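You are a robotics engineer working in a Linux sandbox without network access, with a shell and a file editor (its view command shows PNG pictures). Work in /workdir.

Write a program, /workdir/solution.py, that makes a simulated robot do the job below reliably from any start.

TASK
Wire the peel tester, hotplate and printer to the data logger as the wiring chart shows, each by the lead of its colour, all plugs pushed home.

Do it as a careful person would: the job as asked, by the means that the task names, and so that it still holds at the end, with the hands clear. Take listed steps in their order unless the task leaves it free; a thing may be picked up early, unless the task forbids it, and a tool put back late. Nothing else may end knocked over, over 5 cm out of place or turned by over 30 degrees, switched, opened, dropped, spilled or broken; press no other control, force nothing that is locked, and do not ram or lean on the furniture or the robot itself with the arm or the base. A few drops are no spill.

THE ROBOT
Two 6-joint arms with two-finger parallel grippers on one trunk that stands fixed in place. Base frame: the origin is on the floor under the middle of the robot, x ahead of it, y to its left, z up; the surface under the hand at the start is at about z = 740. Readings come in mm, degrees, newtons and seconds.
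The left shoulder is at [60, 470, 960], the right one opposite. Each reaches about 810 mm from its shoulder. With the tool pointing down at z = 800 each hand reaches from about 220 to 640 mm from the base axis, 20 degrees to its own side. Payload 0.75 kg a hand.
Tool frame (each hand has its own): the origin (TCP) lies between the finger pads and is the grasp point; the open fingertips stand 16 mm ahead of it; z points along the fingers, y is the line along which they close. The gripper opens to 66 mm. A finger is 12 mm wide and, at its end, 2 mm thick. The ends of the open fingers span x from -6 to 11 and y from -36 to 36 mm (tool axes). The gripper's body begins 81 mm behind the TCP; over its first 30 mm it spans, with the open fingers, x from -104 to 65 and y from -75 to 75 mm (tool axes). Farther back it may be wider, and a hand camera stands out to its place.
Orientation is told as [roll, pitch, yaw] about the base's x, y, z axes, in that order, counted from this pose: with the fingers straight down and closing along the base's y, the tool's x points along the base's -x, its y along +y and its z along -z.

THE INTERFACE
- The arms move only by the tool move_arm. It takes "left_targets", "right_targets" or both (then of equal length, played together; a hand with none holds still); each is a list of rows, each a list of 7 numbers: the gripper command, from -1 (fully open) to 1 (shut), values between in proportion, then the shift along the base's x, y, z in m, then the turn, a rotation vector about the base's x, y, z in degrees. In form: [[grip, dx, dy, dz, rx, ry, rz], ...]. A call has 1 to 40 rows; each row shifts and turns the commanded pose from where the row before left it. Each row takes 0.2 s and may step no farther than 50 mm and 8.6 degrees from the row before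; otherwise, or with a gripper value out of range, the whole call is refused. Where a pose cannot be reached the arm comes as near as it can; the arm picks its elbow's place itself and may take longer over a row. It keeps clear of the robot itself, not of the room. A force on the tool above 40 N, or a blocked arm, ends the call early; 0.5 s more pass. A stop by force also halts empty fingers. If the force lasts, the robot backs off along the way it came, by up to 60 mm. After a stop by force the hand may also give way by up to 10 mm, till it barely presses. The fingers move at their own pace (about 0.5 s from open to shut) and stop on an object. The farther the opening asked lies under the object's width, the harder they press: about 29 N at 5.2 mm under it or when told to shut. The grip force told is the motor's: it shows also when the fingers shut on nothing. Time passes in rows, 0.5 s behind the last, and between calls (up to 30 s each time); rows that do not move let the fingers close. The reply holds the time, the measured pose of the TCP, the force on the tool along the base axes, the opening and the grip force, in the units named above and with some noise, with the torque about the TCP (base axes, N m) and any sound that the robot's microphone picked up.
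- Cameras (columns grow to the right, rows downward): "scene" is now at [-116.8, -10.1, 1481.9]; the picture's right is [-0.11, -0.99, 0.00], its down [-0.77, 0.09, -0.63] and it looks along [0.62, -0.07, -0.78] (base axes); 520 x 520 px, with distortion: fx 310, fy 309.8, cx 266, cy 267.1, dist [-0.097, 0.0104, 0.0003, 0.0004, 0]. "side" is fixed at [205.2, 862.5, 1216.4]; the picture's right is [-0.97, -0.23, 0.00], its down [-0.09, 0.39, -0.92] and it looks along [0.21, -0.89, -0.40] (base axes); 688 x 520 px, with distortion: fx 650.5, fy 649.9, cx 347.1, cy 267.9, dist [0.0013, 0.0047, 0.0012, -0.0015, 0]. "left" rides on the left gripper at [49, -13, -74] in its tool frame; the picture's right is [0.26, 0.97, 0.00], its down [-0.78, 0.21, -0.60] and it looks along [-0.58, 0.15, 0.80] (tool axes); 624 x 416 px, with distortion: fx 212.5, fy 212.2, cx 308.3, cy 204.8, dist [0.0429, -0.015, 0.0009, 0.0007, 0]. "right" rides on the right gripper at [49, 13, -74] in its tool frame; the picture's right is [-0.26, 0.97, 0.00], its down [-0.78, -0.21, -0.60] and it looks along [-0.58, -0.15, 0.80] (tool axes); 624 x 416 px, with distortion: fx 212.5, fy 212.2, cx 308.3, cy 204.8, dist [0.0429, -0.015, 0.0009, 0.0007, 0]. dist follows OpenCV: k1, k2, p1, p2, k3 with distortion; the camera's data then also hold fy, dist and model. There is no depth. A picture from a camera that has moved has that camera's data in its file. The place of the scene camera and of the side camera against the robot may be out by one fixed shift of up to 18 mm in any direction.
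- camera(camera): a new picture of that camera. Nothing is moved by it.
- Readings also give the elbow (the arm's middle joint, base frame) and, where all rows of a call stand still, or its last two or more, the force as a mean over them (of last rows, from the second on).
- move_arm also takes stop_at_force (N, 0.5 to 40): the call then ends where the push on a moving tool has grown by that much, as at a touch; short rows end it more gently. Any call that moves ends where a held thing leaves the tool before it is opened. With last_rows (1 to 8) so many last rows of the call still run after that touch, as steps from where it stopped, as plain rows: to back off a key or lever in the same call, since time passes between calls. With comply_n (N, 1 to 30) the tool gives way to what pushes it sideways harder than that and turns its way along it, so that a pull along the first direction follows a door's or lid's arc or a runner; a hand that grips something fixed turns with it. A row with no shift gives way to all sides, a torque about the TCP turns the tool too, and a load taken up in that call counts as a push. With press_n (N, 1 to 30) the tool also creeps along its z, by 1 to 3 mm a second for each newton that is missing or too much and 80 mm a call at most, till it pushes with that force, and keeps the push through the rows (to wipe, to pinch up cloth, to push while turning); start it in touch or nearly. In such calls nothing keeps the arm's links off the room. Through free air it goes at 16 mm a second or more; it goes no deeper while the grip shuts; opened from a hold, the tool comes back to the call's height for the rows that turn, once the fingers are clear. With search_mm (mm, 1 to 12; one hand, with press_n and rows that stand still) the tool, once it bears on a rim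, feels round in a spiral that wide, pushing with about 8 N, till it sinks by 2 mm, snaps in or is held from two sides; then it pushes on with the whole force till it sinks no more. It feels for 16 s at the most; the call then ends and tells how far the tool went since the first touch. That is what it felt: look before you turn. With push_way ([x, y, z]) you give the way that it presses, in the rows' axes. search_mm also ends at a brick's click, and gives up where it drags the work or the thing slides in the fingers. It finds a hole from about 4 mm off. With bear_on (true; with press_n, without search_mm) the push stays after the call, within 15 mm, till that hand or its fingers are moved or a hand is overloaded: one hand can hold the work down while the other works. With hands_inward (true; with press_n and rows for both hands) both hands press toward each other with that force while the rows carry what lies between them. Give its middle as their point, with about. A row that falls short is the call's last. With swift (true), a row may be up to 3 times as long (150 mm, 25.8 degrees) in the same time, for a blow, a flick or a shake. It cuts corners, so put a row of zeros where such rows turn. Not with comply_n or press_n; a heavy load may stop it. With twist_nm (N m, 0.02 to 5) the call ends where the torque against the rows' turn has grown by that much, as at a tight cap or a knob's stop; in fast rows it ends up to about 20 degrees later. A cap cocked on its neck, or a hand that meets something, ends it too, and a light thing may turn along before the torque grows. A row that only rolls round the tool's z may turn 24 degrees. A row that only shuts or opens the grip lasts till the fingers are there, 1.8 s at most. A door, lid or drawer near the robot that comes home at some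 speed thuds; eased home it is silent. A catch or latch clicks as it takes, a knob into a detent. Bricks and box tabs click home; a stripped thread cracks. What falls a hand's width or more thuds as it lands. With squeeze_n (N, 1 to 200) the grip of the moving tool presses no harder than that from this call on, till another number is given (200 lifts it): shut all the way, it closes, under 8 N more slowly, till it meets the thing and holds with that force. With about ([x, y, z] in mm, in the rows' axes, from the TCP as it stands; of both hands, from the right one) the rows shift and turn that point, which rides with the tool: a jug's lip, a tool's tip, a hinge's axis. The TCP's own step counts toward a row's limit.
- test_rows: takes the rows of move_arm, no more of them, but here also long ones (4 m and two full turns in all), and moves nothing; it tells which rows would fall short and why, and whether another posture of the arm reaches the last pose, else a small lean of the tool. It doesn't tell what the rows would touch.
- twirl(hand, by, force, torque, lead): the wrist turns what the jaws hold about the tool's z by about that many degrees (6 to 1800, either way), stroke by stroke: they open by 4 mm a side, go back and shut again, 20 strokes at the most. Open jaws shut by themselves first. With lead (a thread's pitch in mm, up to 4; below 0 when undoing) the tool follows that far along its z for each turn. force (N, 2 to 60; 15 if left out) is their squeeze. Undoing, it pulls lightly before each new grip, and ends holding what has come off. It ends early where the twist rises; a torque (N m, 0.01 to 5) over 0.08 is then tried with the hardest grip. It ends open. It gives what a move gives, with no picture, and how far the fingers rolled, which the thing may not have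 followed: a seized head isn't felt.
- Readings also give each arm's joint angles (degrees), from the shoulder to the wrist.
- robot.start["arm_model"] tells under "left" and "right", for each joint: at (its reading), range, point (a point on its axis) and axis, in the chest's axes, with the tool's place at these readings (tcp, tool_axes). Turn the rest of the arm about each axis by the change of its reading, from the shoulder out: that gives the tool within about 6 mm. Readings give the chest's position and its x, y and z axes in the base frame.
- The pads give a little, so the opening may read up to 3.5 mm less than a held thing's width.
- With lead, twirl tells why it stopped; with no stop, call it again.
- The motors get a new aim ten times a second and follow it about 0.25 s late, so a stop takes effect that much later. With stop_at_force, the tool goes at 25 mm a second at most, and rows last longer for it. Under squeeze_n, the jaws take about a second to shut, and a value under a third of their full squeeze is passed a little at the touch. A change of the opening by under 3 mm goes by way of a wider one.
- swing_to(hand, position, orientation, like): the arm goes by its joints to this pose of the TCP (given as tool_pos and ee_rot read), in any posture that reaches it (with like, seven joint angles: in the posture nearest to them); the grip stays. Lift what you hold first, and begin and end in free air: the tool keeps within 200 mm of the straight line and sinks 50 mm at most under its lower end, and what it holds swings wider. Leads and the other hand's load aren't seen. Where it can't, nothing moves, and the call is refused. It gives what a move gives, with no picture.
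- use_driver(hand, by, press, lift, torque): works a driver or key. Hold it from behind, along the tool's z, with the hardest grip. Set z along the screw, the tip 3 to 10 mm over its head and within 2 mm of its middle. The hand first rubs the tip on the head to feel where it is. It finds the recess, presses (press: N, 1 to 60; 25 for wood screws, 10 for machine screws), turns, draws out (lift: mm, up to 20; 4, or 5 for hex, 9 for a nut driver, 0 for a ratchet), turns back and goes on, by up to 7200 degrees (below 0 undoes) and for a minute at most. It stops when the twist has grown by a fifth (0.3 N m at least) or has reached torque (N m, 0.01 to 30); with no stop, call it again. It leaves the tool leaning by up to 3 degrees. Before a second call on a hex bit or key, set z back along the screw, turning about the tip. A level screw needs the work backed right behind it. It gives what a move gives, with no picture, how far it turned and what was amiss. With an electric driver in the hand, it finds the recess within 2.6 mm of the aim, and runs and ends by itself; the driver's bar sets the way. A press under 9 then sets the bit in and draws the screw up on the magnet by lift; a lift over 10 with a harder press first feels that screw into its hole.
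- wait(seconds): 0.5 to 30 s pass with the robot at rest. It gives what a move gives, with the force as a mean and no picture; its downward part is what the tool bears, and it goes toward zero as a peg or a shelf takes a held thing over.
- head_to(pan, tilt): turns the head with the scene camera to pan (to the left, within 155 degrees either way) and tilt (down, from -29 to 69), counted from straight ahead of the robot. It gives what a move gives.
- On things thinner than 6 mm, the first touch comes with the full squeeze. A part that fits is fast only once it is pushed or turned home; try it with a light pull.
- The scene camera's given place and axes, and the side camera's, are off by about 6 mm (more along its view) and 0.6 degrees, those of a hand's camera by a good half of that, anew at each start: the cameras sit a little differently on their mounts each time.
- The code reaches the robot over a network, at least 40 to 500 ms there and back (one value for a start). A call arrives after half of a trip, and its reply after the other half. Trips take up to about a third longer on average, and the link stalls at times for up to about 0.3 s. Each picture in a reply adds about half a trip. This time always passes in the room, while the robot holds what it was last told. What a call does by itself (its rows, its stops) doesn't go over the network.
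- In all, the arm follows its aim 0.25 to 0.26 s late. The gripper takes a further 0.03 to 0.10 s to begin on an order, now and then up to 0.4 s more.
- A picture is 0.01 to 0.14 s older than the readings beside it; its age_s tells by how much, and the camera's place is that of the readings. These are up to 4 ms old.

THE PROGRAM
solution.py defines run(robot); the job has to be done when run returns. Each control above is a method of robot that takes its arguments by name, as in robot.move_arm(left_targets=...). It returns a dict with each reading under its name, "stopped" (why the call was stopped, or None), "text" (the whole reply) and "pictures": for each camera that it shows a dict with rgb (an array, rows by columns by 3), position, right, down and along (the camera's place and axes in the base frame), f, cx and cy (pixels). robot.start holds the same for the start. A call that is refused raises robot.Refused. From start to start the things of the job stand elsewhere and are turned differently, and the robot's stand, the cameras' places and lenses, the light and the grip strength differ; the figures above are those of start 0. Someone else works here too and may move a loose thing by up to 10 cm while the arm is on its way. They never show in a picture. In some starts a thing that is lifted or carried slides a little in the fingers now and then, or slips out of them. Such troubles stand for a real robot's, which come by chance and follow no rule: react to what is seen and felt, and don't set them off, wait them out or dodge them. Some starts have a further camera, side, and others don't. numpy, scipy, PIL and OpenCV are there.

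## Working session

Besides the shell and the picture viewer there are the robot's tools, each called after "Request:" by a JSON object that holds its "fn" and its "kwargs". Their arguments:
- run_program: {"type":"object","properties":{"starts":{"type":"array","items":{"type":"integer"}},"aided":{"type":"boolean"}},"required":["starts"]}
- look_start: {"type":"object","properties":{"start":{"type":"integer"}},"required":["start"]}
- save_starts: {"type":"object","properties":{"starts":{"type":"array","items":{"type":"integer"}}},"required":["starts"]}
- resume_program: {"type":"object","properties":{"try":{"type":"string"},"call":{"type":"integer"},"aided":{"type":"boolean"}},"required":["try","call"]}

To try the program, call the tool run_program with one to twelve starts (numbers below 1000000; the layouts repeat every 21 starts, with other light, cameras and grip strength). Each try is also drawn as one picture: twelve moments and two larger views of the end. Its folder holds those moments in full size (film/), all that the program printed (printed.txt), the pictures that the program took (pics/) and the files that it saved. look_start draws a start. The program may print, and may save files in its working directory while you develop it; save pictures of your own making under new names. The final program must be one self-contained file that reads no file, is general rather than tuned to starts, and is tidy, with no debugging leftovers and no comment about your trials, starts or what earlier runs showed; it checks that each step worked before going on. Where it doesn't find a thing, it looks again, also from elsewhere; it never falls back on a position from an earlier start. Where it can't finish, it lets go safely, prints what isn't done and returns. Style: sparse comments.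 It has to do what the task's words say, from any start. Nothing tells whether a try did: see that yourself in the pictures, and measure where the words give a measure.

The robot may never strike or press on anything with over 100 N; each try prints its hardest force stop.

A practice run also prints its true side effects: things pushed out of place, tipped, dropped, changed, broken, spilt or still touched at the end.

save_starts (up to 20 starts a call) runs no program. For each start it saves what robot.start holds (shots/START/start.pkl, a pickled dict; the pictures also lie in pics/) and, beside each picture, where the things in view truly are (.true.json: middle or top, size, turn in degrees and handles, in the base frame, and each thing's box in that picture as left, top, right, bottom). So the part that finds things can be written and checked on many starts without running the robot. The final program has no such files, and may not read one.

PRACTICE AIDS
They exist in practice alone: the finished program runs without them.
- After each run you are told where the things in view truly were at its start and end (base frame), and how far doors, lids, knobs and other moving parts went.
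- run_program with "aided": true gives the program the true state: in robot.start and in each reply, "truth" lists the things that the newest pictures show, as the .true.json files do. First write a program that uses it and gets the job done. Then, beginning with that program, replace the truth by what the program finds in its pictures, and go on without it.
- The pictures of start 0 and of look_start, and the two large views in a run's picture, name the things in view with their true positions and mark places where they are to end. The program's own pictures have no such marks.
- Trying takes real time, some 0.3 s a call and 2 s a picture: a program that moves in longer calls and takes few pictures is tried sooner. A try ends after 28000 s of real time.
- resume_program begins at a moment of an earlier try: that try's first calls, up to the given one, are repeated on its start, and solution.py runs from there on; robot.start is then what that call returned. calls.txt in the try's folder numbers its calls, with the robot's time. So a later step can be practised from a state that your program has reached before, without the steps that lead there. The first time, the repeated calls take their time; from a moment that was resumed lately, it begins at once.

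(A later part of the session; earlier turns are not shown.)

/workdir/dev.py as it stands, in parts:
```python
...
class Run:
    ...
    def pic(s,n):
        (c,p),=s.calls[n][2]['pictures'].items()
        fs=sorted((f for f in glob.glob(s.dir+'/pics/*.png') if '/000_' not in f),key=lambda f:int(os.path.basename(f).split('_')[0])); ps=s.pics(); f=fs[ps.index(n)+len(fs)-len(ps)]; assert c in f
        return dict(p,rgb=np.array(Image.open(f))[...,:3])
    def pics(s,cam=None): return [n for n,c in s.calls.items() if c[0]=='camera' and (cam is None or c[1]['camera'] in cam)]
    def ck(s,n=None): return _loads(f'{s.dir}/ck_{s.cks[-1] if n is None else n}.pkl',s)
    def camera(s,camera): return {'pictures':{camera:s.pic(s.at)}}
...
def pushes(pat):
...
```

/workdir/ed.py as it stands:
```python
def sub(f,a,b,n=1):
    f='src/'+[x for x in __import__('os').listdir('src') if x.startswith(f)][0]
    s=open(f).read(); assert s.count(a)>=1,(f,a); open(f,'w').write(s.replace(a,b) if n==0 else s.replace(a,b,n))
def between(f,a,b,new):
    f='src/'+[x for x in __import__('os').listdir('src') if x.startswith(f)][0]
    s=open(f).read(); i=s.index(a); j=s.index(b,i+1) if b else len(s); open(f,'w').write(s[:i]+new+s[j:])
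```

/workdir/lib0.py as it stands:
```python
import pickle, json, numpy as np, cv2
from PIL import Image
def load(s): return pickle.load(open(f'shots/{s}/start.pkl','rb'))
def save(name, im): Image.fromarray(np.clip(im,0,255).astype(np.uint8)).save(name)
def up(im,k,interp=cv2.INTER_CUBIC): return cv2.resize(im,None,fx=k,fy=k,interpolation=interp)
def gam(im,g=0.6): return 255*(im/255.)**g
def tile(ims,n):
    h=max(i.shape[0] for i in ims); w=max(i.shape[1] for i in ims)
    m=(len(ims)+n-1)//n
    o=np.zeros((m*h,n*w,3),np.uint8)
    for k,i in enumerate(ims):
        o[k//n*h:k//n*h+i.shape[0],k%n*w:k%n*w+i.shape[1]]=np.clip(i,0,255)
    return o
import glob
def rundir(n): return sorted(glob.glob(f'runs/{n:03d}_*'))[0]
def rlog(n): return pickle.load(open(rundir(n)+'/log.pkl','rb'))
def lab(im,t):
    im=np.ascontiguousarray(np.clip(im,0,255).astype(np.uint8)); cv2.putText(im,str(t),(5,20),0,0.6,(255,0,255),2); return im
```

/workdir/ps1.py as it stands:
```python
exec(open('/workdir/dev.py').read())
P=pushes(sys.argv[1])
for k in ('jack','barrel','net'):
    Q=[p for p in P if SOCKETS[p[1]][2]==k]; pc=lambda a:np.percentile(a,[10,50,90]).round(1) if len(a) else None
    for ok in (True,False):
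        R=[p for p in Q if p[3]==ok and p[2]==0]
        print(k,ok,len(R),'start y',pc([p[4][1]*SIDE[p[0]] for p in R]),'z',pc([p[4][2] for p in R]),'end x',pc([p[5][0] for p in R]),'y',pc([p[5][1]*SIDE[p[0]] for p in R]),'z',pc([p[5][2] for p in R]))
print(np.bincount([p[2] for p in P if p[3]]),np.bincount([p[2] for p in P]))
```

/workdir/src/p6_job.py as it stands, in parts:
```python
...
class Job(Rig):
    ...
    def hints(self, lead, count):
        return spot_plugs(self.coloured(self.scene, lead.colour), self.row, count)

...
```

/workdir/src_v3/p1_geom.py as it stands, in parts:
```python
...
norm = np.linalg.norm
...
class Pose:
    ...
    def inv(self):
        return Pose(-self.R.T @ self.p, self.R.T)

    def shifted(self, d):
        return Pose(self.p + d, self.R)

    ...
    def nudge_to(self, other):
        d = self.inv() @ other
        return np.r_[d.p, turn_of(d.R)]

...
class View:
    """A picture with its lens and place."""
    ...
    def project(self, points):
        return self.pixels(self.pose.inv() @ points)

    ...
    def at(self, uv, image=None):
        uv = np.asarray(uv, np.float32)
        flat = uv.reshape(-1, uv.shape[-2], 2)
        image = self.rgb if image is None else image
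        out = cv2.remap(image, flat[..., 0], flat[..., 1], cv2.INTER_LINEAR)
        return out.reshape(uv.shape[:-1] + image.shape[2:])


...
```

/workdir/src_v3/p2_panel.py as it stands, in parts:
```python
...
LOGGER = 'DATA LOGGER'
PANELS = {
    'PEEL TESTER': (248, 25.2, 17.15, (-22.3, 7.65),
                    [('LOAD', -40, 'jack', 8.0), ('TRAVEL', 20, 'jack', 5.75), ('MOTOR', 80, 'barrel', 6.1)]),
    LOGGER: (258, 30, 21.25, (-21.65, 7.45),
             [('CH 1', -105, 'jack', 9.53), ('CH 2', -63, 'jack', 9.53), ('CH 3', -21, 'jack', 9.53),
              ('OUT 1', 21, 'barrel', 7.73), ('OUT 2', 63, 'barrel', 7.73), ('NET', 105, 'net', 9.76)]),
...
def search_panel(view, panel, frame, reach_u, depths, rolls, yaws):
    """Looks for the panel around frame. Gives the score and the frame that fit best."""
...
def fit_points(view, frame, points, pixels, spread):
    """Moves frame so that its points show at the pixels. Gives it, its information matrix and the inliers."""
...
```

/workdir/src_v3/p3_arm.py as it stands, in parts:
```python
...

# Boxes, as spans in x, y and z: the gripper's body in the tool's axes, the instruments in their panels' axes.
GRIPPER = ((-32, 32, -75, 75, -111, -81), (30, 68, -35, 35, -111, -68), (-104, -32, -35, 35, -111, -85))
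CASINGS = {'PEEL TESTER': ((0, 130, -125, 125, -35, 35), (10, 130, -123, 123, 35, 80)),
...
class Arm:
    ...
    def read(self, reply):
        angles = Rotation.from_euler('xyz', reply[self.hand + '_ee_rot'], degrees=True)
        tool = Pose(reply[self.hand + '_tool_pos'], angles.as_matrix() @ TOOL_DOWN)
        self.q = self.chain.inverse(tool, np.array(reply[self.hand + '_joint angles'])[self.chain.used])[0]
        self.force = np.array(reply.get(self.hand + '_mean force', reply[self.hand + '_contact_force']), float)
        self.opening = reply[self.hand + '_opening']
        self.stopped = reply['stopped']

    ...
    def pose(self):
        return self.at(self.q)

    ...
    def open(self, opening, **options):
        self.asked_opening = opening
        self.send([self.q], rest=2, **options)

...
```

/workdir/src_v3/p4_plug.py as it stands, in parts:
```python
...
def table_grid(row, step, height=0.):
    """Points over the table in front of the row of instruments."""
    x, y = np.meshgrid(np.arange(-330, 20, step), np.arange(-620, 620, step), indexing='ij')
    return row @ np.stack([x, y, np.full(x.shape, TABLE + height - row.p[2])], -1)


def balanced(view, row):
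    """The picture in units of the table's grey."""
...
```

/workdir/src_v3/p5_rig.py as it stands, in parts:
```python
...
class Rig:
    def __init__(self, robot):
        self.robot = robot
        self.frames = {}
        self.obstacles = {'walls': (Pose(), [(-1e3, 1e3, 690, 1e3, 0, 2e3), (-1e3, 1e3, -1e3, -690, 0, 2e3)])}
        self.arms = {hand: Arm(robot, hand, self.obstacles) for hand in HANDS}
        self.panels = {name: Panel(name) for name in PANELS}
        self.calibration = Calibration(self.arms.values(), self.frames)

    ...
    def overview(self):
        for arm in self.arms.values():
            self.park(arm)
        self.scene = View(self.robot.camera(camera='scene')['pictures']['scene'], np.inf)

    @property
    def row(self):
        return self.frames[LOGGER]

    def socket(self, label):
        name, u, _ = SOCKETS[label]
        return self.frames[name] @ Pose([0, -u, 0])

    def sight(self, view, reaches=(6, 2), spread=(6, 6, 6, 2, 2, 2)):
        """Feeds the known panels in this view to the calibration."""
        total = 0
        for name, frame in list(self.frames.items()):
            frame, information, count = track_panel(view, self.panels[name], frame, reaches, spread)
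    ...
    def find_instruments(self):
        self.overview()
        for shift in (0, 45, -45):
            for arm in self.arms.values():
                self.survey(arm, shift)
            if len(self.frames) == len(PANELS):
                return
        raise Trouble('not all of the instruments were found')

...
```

```bash
cd /workdir && cat > /tmp/a.py <<'E'
exec(open('/workdir/dev.py').read())
import glob,collections
for d in sorted(glob.glob('runs/019*')):
    r=Run(d[5:]); H=[(n,c[0],c[2].get('heard')) for n,c in r.calls.items() if c[2].get('heard')]
    print(d[5:],collections.Counter(str(h[2]) for h in H),[h for h in H if 'snap' not in str(h[2])])
c=r.calls[r.pics()[5]]; print(c[2].keys(), c[2]['text'][:600])
E
python3 /tmp/a.py; sed -n 60,191p src/p2_panel.py
```

```text
019_start108 Counter({'snap': 14, 'pop': 4}) [(454, 'move_arm', 'pop'), (456, 'move_arm', 'pop'), (996, 'move_arm', 'pop'), (1903, 'move_arm', 'pop')]
019_start110 Counter({'snap': 12}) []
019_start111 Counter({'snap': 10}) []
019_start113 Counter({'snap': 13, 'pop': 1}) [(595, 'move_arm', 'pop')]
019_start114 Counter({'snap': 11, 'thud': 1}) [(302, 'move_arm', 'thud')]
019_start115 Counter({'snap': 12}) []
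019_start116 Counter({'snap': 11}) []
019_start117 Counter({'snap': 12}) []
dict_keys(['stopped', 'text', 'taken', 'pictures']) taken
def plane_grid(half_u, half_v, step, u0=0., v0=0.):
    nu, nv = round(half_u / step), round(half_v / step)
    u, v = np.meshgrid(u0 + step * np.arange(-nu, nu + 1), v0 - step * np.arange(-nv, nv + 1))
    return np.stack([np.zeros_like(u), -u, v], -1)


class Panel:
    def __init__(self, name):
        self.name = name
        self.width, stripe, label_v, (name_v, name_size), sockets = PANELS[name]
        grid = plane_grid(self.width / 2, 36, 1 / FINE)
        u, v = -grid[..., 1], grid[..., 2]
        self.origin = np.array([u.shape[1] - 1, u.shape[0] - 1]) / 2
        image = np.full(u.shape, 250, np.uint8)
        image[(v > stripe) & (v < stripe + 2.8)] = 75
        write(image, name, *self.spot(-0.2, name_v), FINE * name_size, 92)
        half = 0.43 * name_size * len(name)
        self.patches = [(x, name_v + 0.5, 8, 6) for x in np.linspace(6 - half, half - 6, 2 + int(half // 8))]
        for label, x, kind, size in sockets:
            write(image, label, *self.spot(x - 0.15, label_v), FINE * size, 60)
            if kind == 'net':
                image[(abs(u - x) < 9.5) & (abs(v) < 9.5)] = 135
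                image[(abs(u - x) < 6.3) & (abs(v) < 4.3)] = 30
            else:
                image[np.hypot(u - x, v) < 7] = 135
                image[np.hypot(u - x, v) < (2 if kind == 'jack' else 3)] = 20
            self.patches += [(x, 0, 11, 11), (x - 9, label_v, 9, 7), (x + 9, label_v, 9, 7)]
        self.image = image.astype(np.float32)
        self.blurred = {}

    def spot(self, u, v):
        return self.origin[0] + FINE * u, self.origin[1] - FINE * v

    def template(self, grid, blur):
        blur = round(blur * 4) / 4 or 0.25
        if blur not in self.blurred:
            self.blurred[blur] = cv2.GaussianBlur(self.image, (0, 0), blur * FINE)
        x, y = self.spot(-grid[..., 1], grid[..., 2])
        return cv2.remap(self.blurred[blur], x.astype(np.float32), y.astype(np.float32), cv2.INTER_LINEAR,
                         borderMode=cv2.BORDER_REPLICATE)


def correlate(image, free, template, share):
    """Normalised correlation over the free pixels, where these hold that share of the template's pattern."""
    t = template - template.mean()
    i = (image - (image * free).sum() / (free.sum() + 1)) * free
    one = np.ones_like(t)
    n, st, stt, si, sii, sit = (cv2.matchTemplate(a.astype(np.float32), b, cv2.TM_CCORR) for a, b in
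                                ((free, one), (free, t), (free, t * t), (i, one), (i * i, one), (i, t)))
    n = np.maximum(n, 1)
    var_t, var_i = np.maximum(stt - st * st / n, 0), np.maximum(sii - si * si / n, 0)
    score = (sit - st * si / n) / np.sqrt(var_t * (var_i + n) + 1e-6)
    return np.where(var_t > share * (t * t).sum(), score, -1), var_t / (t * t).sum()


def flatten(view, frame, grid):
    uv = view.project(frame @ grid)
    return view.at(uv).mean(-1), (view.at(uv, view.free) > 0.99).astype(np.float32)


def search_panel(view, panel, frame, reach_u, depths, rolls, yaws):
    """Looks for the panel around frame. Gives the score and the frame that fit best."""
    step = 1.5
    template = panel.template(plane_grid(panel.width / 2 - 2, 28, step), 1.75)
    template = template - cv2.GaussianBlur(template, (0, 0), 5)
    grid = plane_grid(panel.width / 2 + reach_u, 65, step)
    best = (-1, frame)
    for depth, roll, yaw in itertools.product(depths, rolls, yaws):
        guess = frame.nudged([depth, 0, 0, 0, 0, yaw]).nudged([0, 0, 0, roll, 0, 0])
        image, free = flatten(view, guess, grid)
        image = cv2.GaussianBlur(np.log(image + 10) * free, (0, 0), 1) / (cv2.GaussianBlur(free, (0, 0), 1) + 1e-3)
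        image -= cv2.GaussianBlur(image * free, (0, 0), 5) / (cv2.GaussianBlur(free, (0, 0), 5) + 1e-3)
        score, seen = correlate(100 * np.clip(image, -0.4, 0.25), free, template, 0.4)
        _, top, _, (x, y) = cv2.minMaxLoc(score * seen ** 0.3)
        if top > best[0]:
            best = (top, guess @ Pose(grid[y + template.shape[0] // 2, x + template.shape[1] // 2]))
    return best


def match_patches(view, panel, frame, reach, patches=None):
    """Points of the panel, and the pixels at which they show."""
    points, pixels = [], []
    for u, v, half_u, half_v in patches or panel.patches:
        c = view.pose.inv() @ (frame @ [0, -u, v])
        if not view.at(view.pixels(c[None]), np.ones_like(view.free))[0] > 0.99:
            continue
        grain = 1 / np.linalg.svd((view.slopes(c) @ view.pose.R.T @ frame.R)[:, 1:])[1]
        if grain[1] > 2.6:
            continue
        step = max(1 / 3, reach / 12)
        template = panel.template(plane_grid(half_u, half_v, step, u, v), max(0.4 * grain.sum(), step))
        margin = round(reach / step)
        grid = plane_grid((round(half_u / step) + margin) * step, (round(half_v / step) + margin) * step, step, u, v)
        score, _ = correlate(*flatten(view, frame, grid), template, 0.45)
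        _, top, _, (x, y) = cv2.minMaxLoc(score)
        around = score[max(y - 1, 0):y + 2, max(x - 1, 0):x + 2]
        if top < 0.8 or around.size < 9 or around.min() < 0:
            continue
        slope = np.array([around[1, 2] - around[1, 0], around[2, 1] - around[0, 1]]) / 2
        mixed = (around[0, 0] + around[2, 2] - around[0, 2] - around[2, 0]) / 4
        bend = np.array([[around[1, 0] + around[1, 2] - 2 * top, mixed], [mixed, around[0, 1] + around[2, 1] - 2 * top]])
        if np.linalg.eigvalsh(bend)[1] > -0.012 * step ** 2:
            continue
        du, dv = step * (np.array([x, y]) - margin - np.linalg.solve(bend, slope))
        points.append([0, -u, v])
        pixels.append(view.project(frame @ [0, -u - du, v - dv]))
    return np.array(points, float).reshape(-1, 3), np.array(pixels).reshape(-1, 2)


def fit_points(view, frame, points, pixels, spread):
    """Moves frame so that its points show at the pixels. Gives it, its information matrix and the inliers."""
    guess, stiffness = frame, np.diag(1 / np.square(spread))
    for scale in (8, 4, 2, 1, 0.6, 0.6):
        to_camera = view.pose.inv() @ frame
        c = to_camera @ points
        miss = pixels - view.pixels(c)
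        weight = 1 / (1 + (miss ** 2).sum(1) / scale ** 2) ** 2
        J = (view.slopes(c) @ to_camera.R @ motion_slopes(points)).reshape(-1, 6)
        JW = J.T * np.repeat(weight, 2) / 0.2 ** 2
        frame = frame.nudged(np.linalg.solve(JW @ J + stiffness, JW @ miss.ravel() + stiffness @ frame.nudge_to(guess)))
    return frame, JW @ J, weight > 0.25


def track_panel(view, panel, frame, reaches, spread):
    """The panel's frame as this view shows it, with its information matrix and the count of patches."""
    for reach in reaches:
        points, pixels = match_patches(view, panel, frame, reach)
        if len(points) == 0:
            return frame, None, 0
        frame, information, inliers = fit_points(view, frame, points, pixels, spread)
    return frame, information, int(inliers.sum())
```

```bash
cd /workdir && python3 ps1.py 019; cat > /tmp/a.py <<'E'
exec(open('/workdir/dev.py').read())
P=pushes('019')
for p in P:
    if p[2]>0 or not p[3]: print(p[8][-3:],p[0][0],p[1],p[2],'IN' if p[3] else '--',p[4].round(1),p[5].round(1),p[6],round(p[7]))
E
python3 /tmp/a.py | sed 's/  */ /g'
```

```text
jack True 36 start y [0.1 0.7 1.4] z [-0.7 -0.1  0.5] end x [12.5 13.3 14. ] y [-0.5  0.   0.5] z [-1.4 -0.5  0.3]
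jack False 12 start y [-0.2  0.4  1.1] z [-1.7 -0.3  0.1] end x [-2.7 -0.7  5. ] y [-2.1 -0.8  0.1] z [-3.3 -1.3 -0.3]
barrel True 32 start y [0.2 0.9 1.4] z [-0.9 -0.3  0.1] end x [ 9.  10.1 11.1] y [-1.1 -0.3  0.3] z [-1.6 -0.8 -0.1]
barrel False 2 start y [0.3 0.3 0.4] z [-1.5 -1.2 -0.9] end x [0.9 1.3 1.6] y [-2.  -1.3 -0.7] z [-1.8 -1.  -0.1]
net True 12 start y [0.3 0.5 1.5] z [-1.2 -0.5 -0.1] end x [10.8 12.  12.9] y [-0.7 -0.5  0. ] z [-0.6 -0.   0.4]
net False 4 start y [0.2 0.6 1.4] z [-1.1 -0.8  0.3] end x [-3.4 -2.5 -1.3] y [-2.3 -1.1 -0.2] z [-2.8 -2.4 -0.9]
[80  2 11  0  0  1  1] [98 18 15  3  3  3  2  1  1]
108 l CH 2 0 -- [-1.4 -0.2 -0.2] [-0.7 -1. -0.7] -21.0 73
108 l CH 2 1 IN [-1.4 0.6 -0.7] [12.1 -0.3 -0.3] -21.0 70
108 l CH 1 0 -- [-1. -1.4 -0. ] [-0.8 -3.1 -1.2] -14.0 77
108 l CH 1 1 -- [-3.1 1.3 -2.5] [-1.4 0.1 -5.5] -14.0 78
108 l CH 1 2 IN [-1.5 0.4 1.1] [13.1 0.4 -0.1] -14.0 74
108 l TRAVEL 0 -- [-1.5 1. -1.8] [-1.6 0.1 -3.4] 0.0 96
108 l TRAVEL 1 IN [-1.8 1.6 -2.1] [12.8 -0. 0.1] 0.0 93
110 r NET 0 -- [-2.3 -0.2 -1. ] [-0.9 1.9 -0.3] 0.0 65
110 r NET 1 -- [-1.7 0.8 -1.8] [-1. 2.2 -1.4] 0.0 65
110 r NET 2 IN [-2.6 -1.2 0.5] [9.8 1.6 0.6] 0.0 62
113 r NET 0 -- [-2. -1.5 0.7] [-2.6 0.3 -2.9] 0.0 61
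113 r NET 1 -- [-3. -2.5 -3.1] [-1.4 0.2 -5.5] 0.0 60
113 r NET 2 -- [-1.4 -2.6 0.7] [-1.4 -1. -3.2] 0.0 60
113 r NET 3 -- [-2.9 -3.7 -1.1] [-1.7 -1.3 -7.2] 0.0 60
113 r NET 4 -- [-1.3 -2. -1.4] [-1.7 -1.7 -6.9] 0.0 61
113 r NET 5 IN [-1.1 -1.2 1.7] [12. 0.6 1.1] 0.0 55
114 l CH 2 0 -- [-0.9 0.4 0.2] [ 0.1 -0.6 0.2] -21.0 73
114 l CH 2 1 -- [-0.7 0.4 -0.2] [ 0.3 -0.9 -0.4] -21.0 75
114 l CH 2 2 IN [-1.6 1.1 1. ] [12.3 -0.1 0.4] -21.0 71
114 l CH 3 0 -- [-2.2 0.1 -0.3] [-2.2 -2.2 -1.4] -21.0 74
114 l CH 3 1 -- [-1.8 1. -2.5] [-1.9 -2.6 -2.4] -21.0 75
114 l CH 3 2 IN [-1.6 0.9 1.8] [12.2 0.5 0.1] -21.0 72
114 l CH 1 0 -- [-1.5 0.4 0. ] [ 5.5 -0.6 -1.5] -14.0 72
114 l CH 1 1 -- [-1.5 0.6 -1.3] [-0.9 -0.5 -1.9] -14.0 74
114 l CH 1 2 -- [-2.4 -0.2 1.3] [ 5.8 -0.7 -0.8] -14.0 72
115 l TRAVEL 0 -- [-2.7 1.1 -1.7] [-2.7 -0. -3.4] 0.0 103
115 l TRAVEL 1 -- [-2.8 0.6 -2. ] [-2.8 0.1 -3.7] 0.0 103
115 l TRAVEL 2 IN [-2.4 1.4 -0. ] [11.2 -0.1 1. ] 0.0 100
116 r OUT 1 0 -- [-2. -0.2 -0.9] [ 1.7 0.5 -2. ] 21.0 72
116 r OUT 1 1 -- [-2.5 0. -1.6] [ 2.3 0.4 -1.8] 21.0 72
116 r OUT 1 2 -- [-2.7 0.1 1.3] [ 1.7 0.5 -1.4] 21.0 72
116 r OUT 1 3 -- [-2.4 -1.6 0.2] [ 1.1 0.1 -0.8] 21.0 72
116 r OUT 1 4 -- [-2.1 -1.1 -2.5] [-0.9 1.2 -1.8] 21.0 74
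116 r OUT 1 5 -- [-1.7 -0.3 1.1] [ 1.2 -0.3 0.4] 21.0 73
116 r OUT 1 6 -- [-2.3 2. 0.3] [-1.4 1.8 -1. ] 21.0 72
116 r OUT 1 7 -- [-2.6 -4.2 -4. ] [-2.7 -2.5 -6.1] 21.0 75
116 r OUT 1 8 -- [-2.8 -4.1 -0.6] [ 0.2 -0.8 0.1] 21.0 74
116 l CH 1 0 -- [-1.1 0. 0.1] [ 0.4 0.5 -0.3] -7.0 72
116 l CH 1 1 -- [-1. 0.3 -1.2] [-0.5 -1.8 -2.3] -7.0 73
116 l CH 1 2 IN [-1.7 1.1 0.9] [13.5 1.4 -0.1] -7.0 69
116 l TRAVEL 0 -- [-2.8 0.9 -0.3] [-2.7 -0. -1.2] 0.0 97
116 l TRAVEL 1 -- [-2.8 0.7 -1.3] [-2.7 0.3 -2.1] 0.0 97
116 l TRAVEL 2 IN [-1.8 1.3 1. ] [11. 0.5 1.3] 0.0 94
117 r OUT 2 0 -- [-1.7 -0.4 -1.6] [0.8 2.2 0.1] 21.0 75
117 r OUT 2 1 -- [-1.7 -1.5 -1.3] [ 0. 1.9 -3.6] 21.0 77
117 r OUT 2 2 IN [-1.1 -1.5 0.9] [ 9.4 0.2 -0. ] 21.0 75
117 l CH 3 0 -- [-2. 2. -1.8] [11.7 -1. -1.9] -21.0 60
117 l CH 3 1 -- [-3.4 1.8 -3.3] [11.5 -1. -1.8] -21.0 61
117 r PROBE 0 -- [-2.2 -0.8 -1.1] [-1.6 1.1 -2.7] 0.0 83
117 r PROBE 1 -- [-1.5 -0.6 -1.1] [-1.6 0.6 -3. ] 0.0 83
117 r PROBE 2 IN [-1.1 -1.1 1.1] [12.4 -0.1 1.3] 0.0 80
117 r DATA 0 -- [-2.3 -1. -0.5] [-2.4 0.1 -2.4] 0.0 104
117 r DATA 1 -- [-2.3 -1.9 -1.3] [-2.3 -1.1 -4.3] 0.0 104
117 r DATA 2 -- [-2.2 -1.4 0.5] [-2.4 -0.1 -3.4] 0.0 104
117 r DATA 3 -- [-2.3 -2.2 -0.5] [-2.4 -1.8 -2.7] 0.0 104
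117 r DATA 4 -- [-2.2 -1.4 -2.6] [-2.1 -0.7 -4.9] 0.0 103
117 r DATA 5 -- [-2.3 -1.2 0.8] [-0.3 0.6 -0.1] 0.0 103
117 r DATA 6 IN [-1.7 1.2 -0. ] [11. 0.7 0. ] 0.0 101
117 r NET 0 -- [-3.8 -0.2 -1.2] [-3.7 2.4 -2.3] 0.0 69
117 r NET 1 -- [-3.5 -0.5 -2.5] [-4.5 2.3 -2.8] 0.0 70
117 r NET 2 IN [-2.2 0. 1.2] [9.2 1. 2. ] 0.0 66
117 l TRAVEL 0 -- [-1. 0.2 -0.7] [ 0.4 -0.9 -0.3] 0.0 97
117 l TRAVEL 1 -- [-1.8 2.2 -1.9] [-1.5 0.9 -4.2] 0.0 97
117 l TRAVEL 2 IN [-1.3 1.5 0.2] [13.2 -0.5 -0. ] 0.0 95
```

```bash
cd /workdir && cp -r src src_v4 && cat > /tmp/a.py <<'E'
exec(open('/workdir/dev.py').read())
import glob,json
for d in sorted(glob.glob('runs/019*')):
    r=Run(d[5:]); job=r.ck(r.cks[0]); st=int(d.split('start')[1])
    T=[t for t in json.load(open(f'shots/{st%21}/pics/000_scene.true.json'))['things'] if 'plug' in t['name']]
    v=job.scene; p0=v.pose
    def err():
        E=[]
        for l in job.leads:
            for s,f in job.hints(l,2):
                c=[np.array(t['centre'][:2]) for t in T if t['name'].startswith(l.colour)]
                if c:
                    e=min((f.p[:2]-x for x in c),key=norm)
                    if norm(e)<35: E.append(e)
        return np.median(E,0).round(1),np.std(E,0).round(1),len(E)
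    e0=err(); out=[]
    for n,f in job.frames.items():
        s,g=search_panel(v,job.panels[n],f,30,(0,),(0,),(0,)); out.append((round(s,2),*f.nudge_to(g)[1:3].round().tolist()))
    s,g=search_panel(v,job.panels[LOGGER],job.row,30,(0,),(0,),(0,)); v.pose=p0.shifted(job.row.p-g.p)
    print(st,out,e0,err())
E
python3 /tmp/a.py | sed 's/array//g'
```

```text
108 [(0.81, 14.0, -9.0), (0.79, 16.0, -10.0), (0.75, 13.0, -8.0), (0.84, 14.0, -8.0)] (([-0.4, 12.4]), ([2.4, 2.5]), 10) (([3.9, 0.3]), ([2. , 2.4]), 10)
110 [(0.71, 3.0, -22.0), (0.69, 14.0, -26.0), (0.77, -3.0, -21.0), (0.82, -6.0, -20.0)] (([-17.8,   3.1]), ([2.6, 1.7]), 9) (([-1.7, 11.3]), ([ 3.6, 11.8]), 10)
111 [(0.68, -12.0, 33.0), (0.66, -18.0, 32.0), (0.7, -4.0, 36.0), (0.7, 0.0, 36.0)] (([25.4, -7.3]), ([20.1,  5.5]), 9) (([ 5.8, -5.4]), ([2.7, 7.3]), 10)
113 [(0.8, -3.0, 6.0), (0.74, -6.0, 4.0), (0.77, 0.0, 8.0), (0.8, 3.0, 9.0)] (([ 8.1, -6.1]), ([1.7, 2.3]), 9) (([ 3.9, -5.6]), ([2.2, 3.1]), 9)
114 [(0.65, 5.0, 9.0), (0.7, 0.0, 2.0), (0.71, 9.0, 14.0), (0.78, 14.0, 18.0)] (([ 6.1, -3.3]), ([5.4, 2.5]), 10) (([  0.1, -11.3]), ([5.5, 6.3]), 10)
115 [(0.74, 6.0, 14.0), (0.74, -2.0, 12.0), (0.73, 12.0, 14.0), (0.79, 15.0, 14.0)] (([15.,  4.]), ([2.2, 2.4]), 8) (([ 5. , -7.5]), ([2.8, 8.8]), 9)
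116 [(0.75, -16.0, 10.0), (0.75, -20.0, 15.0), (0.76, -16.0, 8.0), (0.83, -16.0, 4.0)] (([ 16.4, -11.4]), ([12.4,  7. ]), 10) (([8.6, 2.1]), ([3.9, 2. ]), 10)
117 [(0.69, -15.0, -16.0), (0.75, -8.0, -14.0), (0.78, -22.0, -16.0), (0.84, -28.0, -16.0)] (([-10.7,  -7.1]), ([3.4, 3.7]), 10) (([-0.4, 14.7]), ([ 4.1, 11.5]), 10)
```

```bash
cd /workdir && cat > edit5.py <<'E'
from ed import *
sub('p5','''        self.obstacles = {'walls': (Pose(), [(-1e3, 1e3, 690, 1e3, 0, 2e3), (-1e3, 1e3, -1e3, -690, 0, 2e3)])}
''','''        self.obstacles = {'room': (Pose(), ROOM)}
        self.scene_error = Pose()
''')
sub('p3','''GRIPPER = (''','''GRIPPER = (''')
sub('p3','''# Boxes, as spans in x, y and z: the gripper's body in the tool's axes, the instruments in their panels' axes.
''','''# Boxes, as spans in x, y and z: the walls and the robot's trunk in base axes, the gripper's body in the tool's axes,
# the instruments in their panels' axes.
ROOM = ((-1e3, 1e3, 690, 1e3, 0, 2e3), (-1e3, 1e3, -1e3, -690, 0, 2e3), (-1e3, 181, -1e3, 1e3, 0, 915))
''')
sub('p5','''        self.scene = View(self.robot.camera(camera='scene')['pictures']['scene'], np.inf)
''','''        self.scene = View(self.robot.camera(camera='scene')['pictures']['scene'], np.inf)
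        self.scene.pose = self.scene_error.inv() @ self.scene.pose

    def register_scene(self):
        """Corrects the head camera's place by where it sees the panels."""
        self.overview()
        view, eye = self.scene, Pose(self.scene.pose.p)
        found = [(frame, *search_panel(view, self.panels[name], frame, 40, (0,), (0,), (0,)))
                 for name, frame in self.frames.items()]
        pairs = np.array([(frame.p, seen.p) for frame, score, seen in found if score > 0.5])
        if len(pairs) > 2:
            moved = fit_points(view, eye, pairs[:, 0] - eye.p, view.project(pairs[:, 1]), [9] * 3 + [0.3] * 3)[0]
            self.scene_error = moved @ eye.inv()
''')
sub('p5','''            if len(self.frames) == len(PANELS):
                return
''','''            if len(self.frames) == len(PANELS):
                return self.register_scene()
''')
E
python3 edit5.py; cat > /tmp/a.py <<'E'
exec(open('/workdir/dev.py').read())
import glob,json
ims=[]
for d in sorted(glob.glob('runs/019*')):
    r=Run(d[5:]); job=r.ck(r.cks[0]); st=int(d.split('start')[1])
    T=[t for t in json.load(open(f'shots/{st%21}/pics/000_scene.true.json'))['things'] if 'plug' in t['name']]
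    def err():
        E=[]
        for l in job.leads:
            for s,f in job.hints(l,2):
                c=[np.array(t['centre'][:2]) for t in T if t['name'].startswith(l.colour)]
                if c:
                    e=min((f.p[:2]-x for x in c),key=norm)
                    if norm(e)<35: E.append(e)
        return np.median(E,0).round(1),np.std(E,0).round(1),len(E)
    job.overview=lambda:None; job.register_scene(); job.scene.pose=job.scene_error.inv()@job.scene.pose
    print(st,err())
    S=r.pics(('scene',)); v=View(r.pic(min(S,key=lambda k:abs(k-330))),np.inf); v.pose=job.scene_error.inv()@v.pose
    uv=v.project(table_grid(job.row,2,3))[::-1,::-1]
    rgb=balanced(v,job.row); top=v.at(uv,rgb)
    back=np.dstack([cv2.medianBlur(np.clip(top[...,k]*100,0,255).astype(np.uint8),31) for k in range(3)])/100
    c=np.clip(4*np.abs(top-back).max(2)-0.3,0,1)
    ims+= [np.clip(top*110,0,255).astype(np.uint8)[:,70:-70],np.dstack([c*255]*3).astype(np.uint8)[:,70:-70]]
save('v/a.png',tile(ims,4))
E
python3 /tmp/a.py | sed 's/array//g'
```

```text
108 (([ 5.6, -0.2]), ([1.7, 1.7]), 10)
110 (([0.6, 2. ]), ([1.7, 2.4]), 10)
111 (([ 1.3, -0.3]), ([1.2, 1.2]), 10)
113 (([ 1.7, -2. ]), ([2.5, 2.7]), 9)
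114 (([-1.3, -3.3]), ([2.9, 1.8]), 10)
115 (([ 2. , -2.4]), ([1.6, 1.3]), 9)
116 (([5.1, 1.5]), ([3.5, 2.2]), 10)
117 (([3.1, 6.7]), ([4.5, 1.7]), 10)
```

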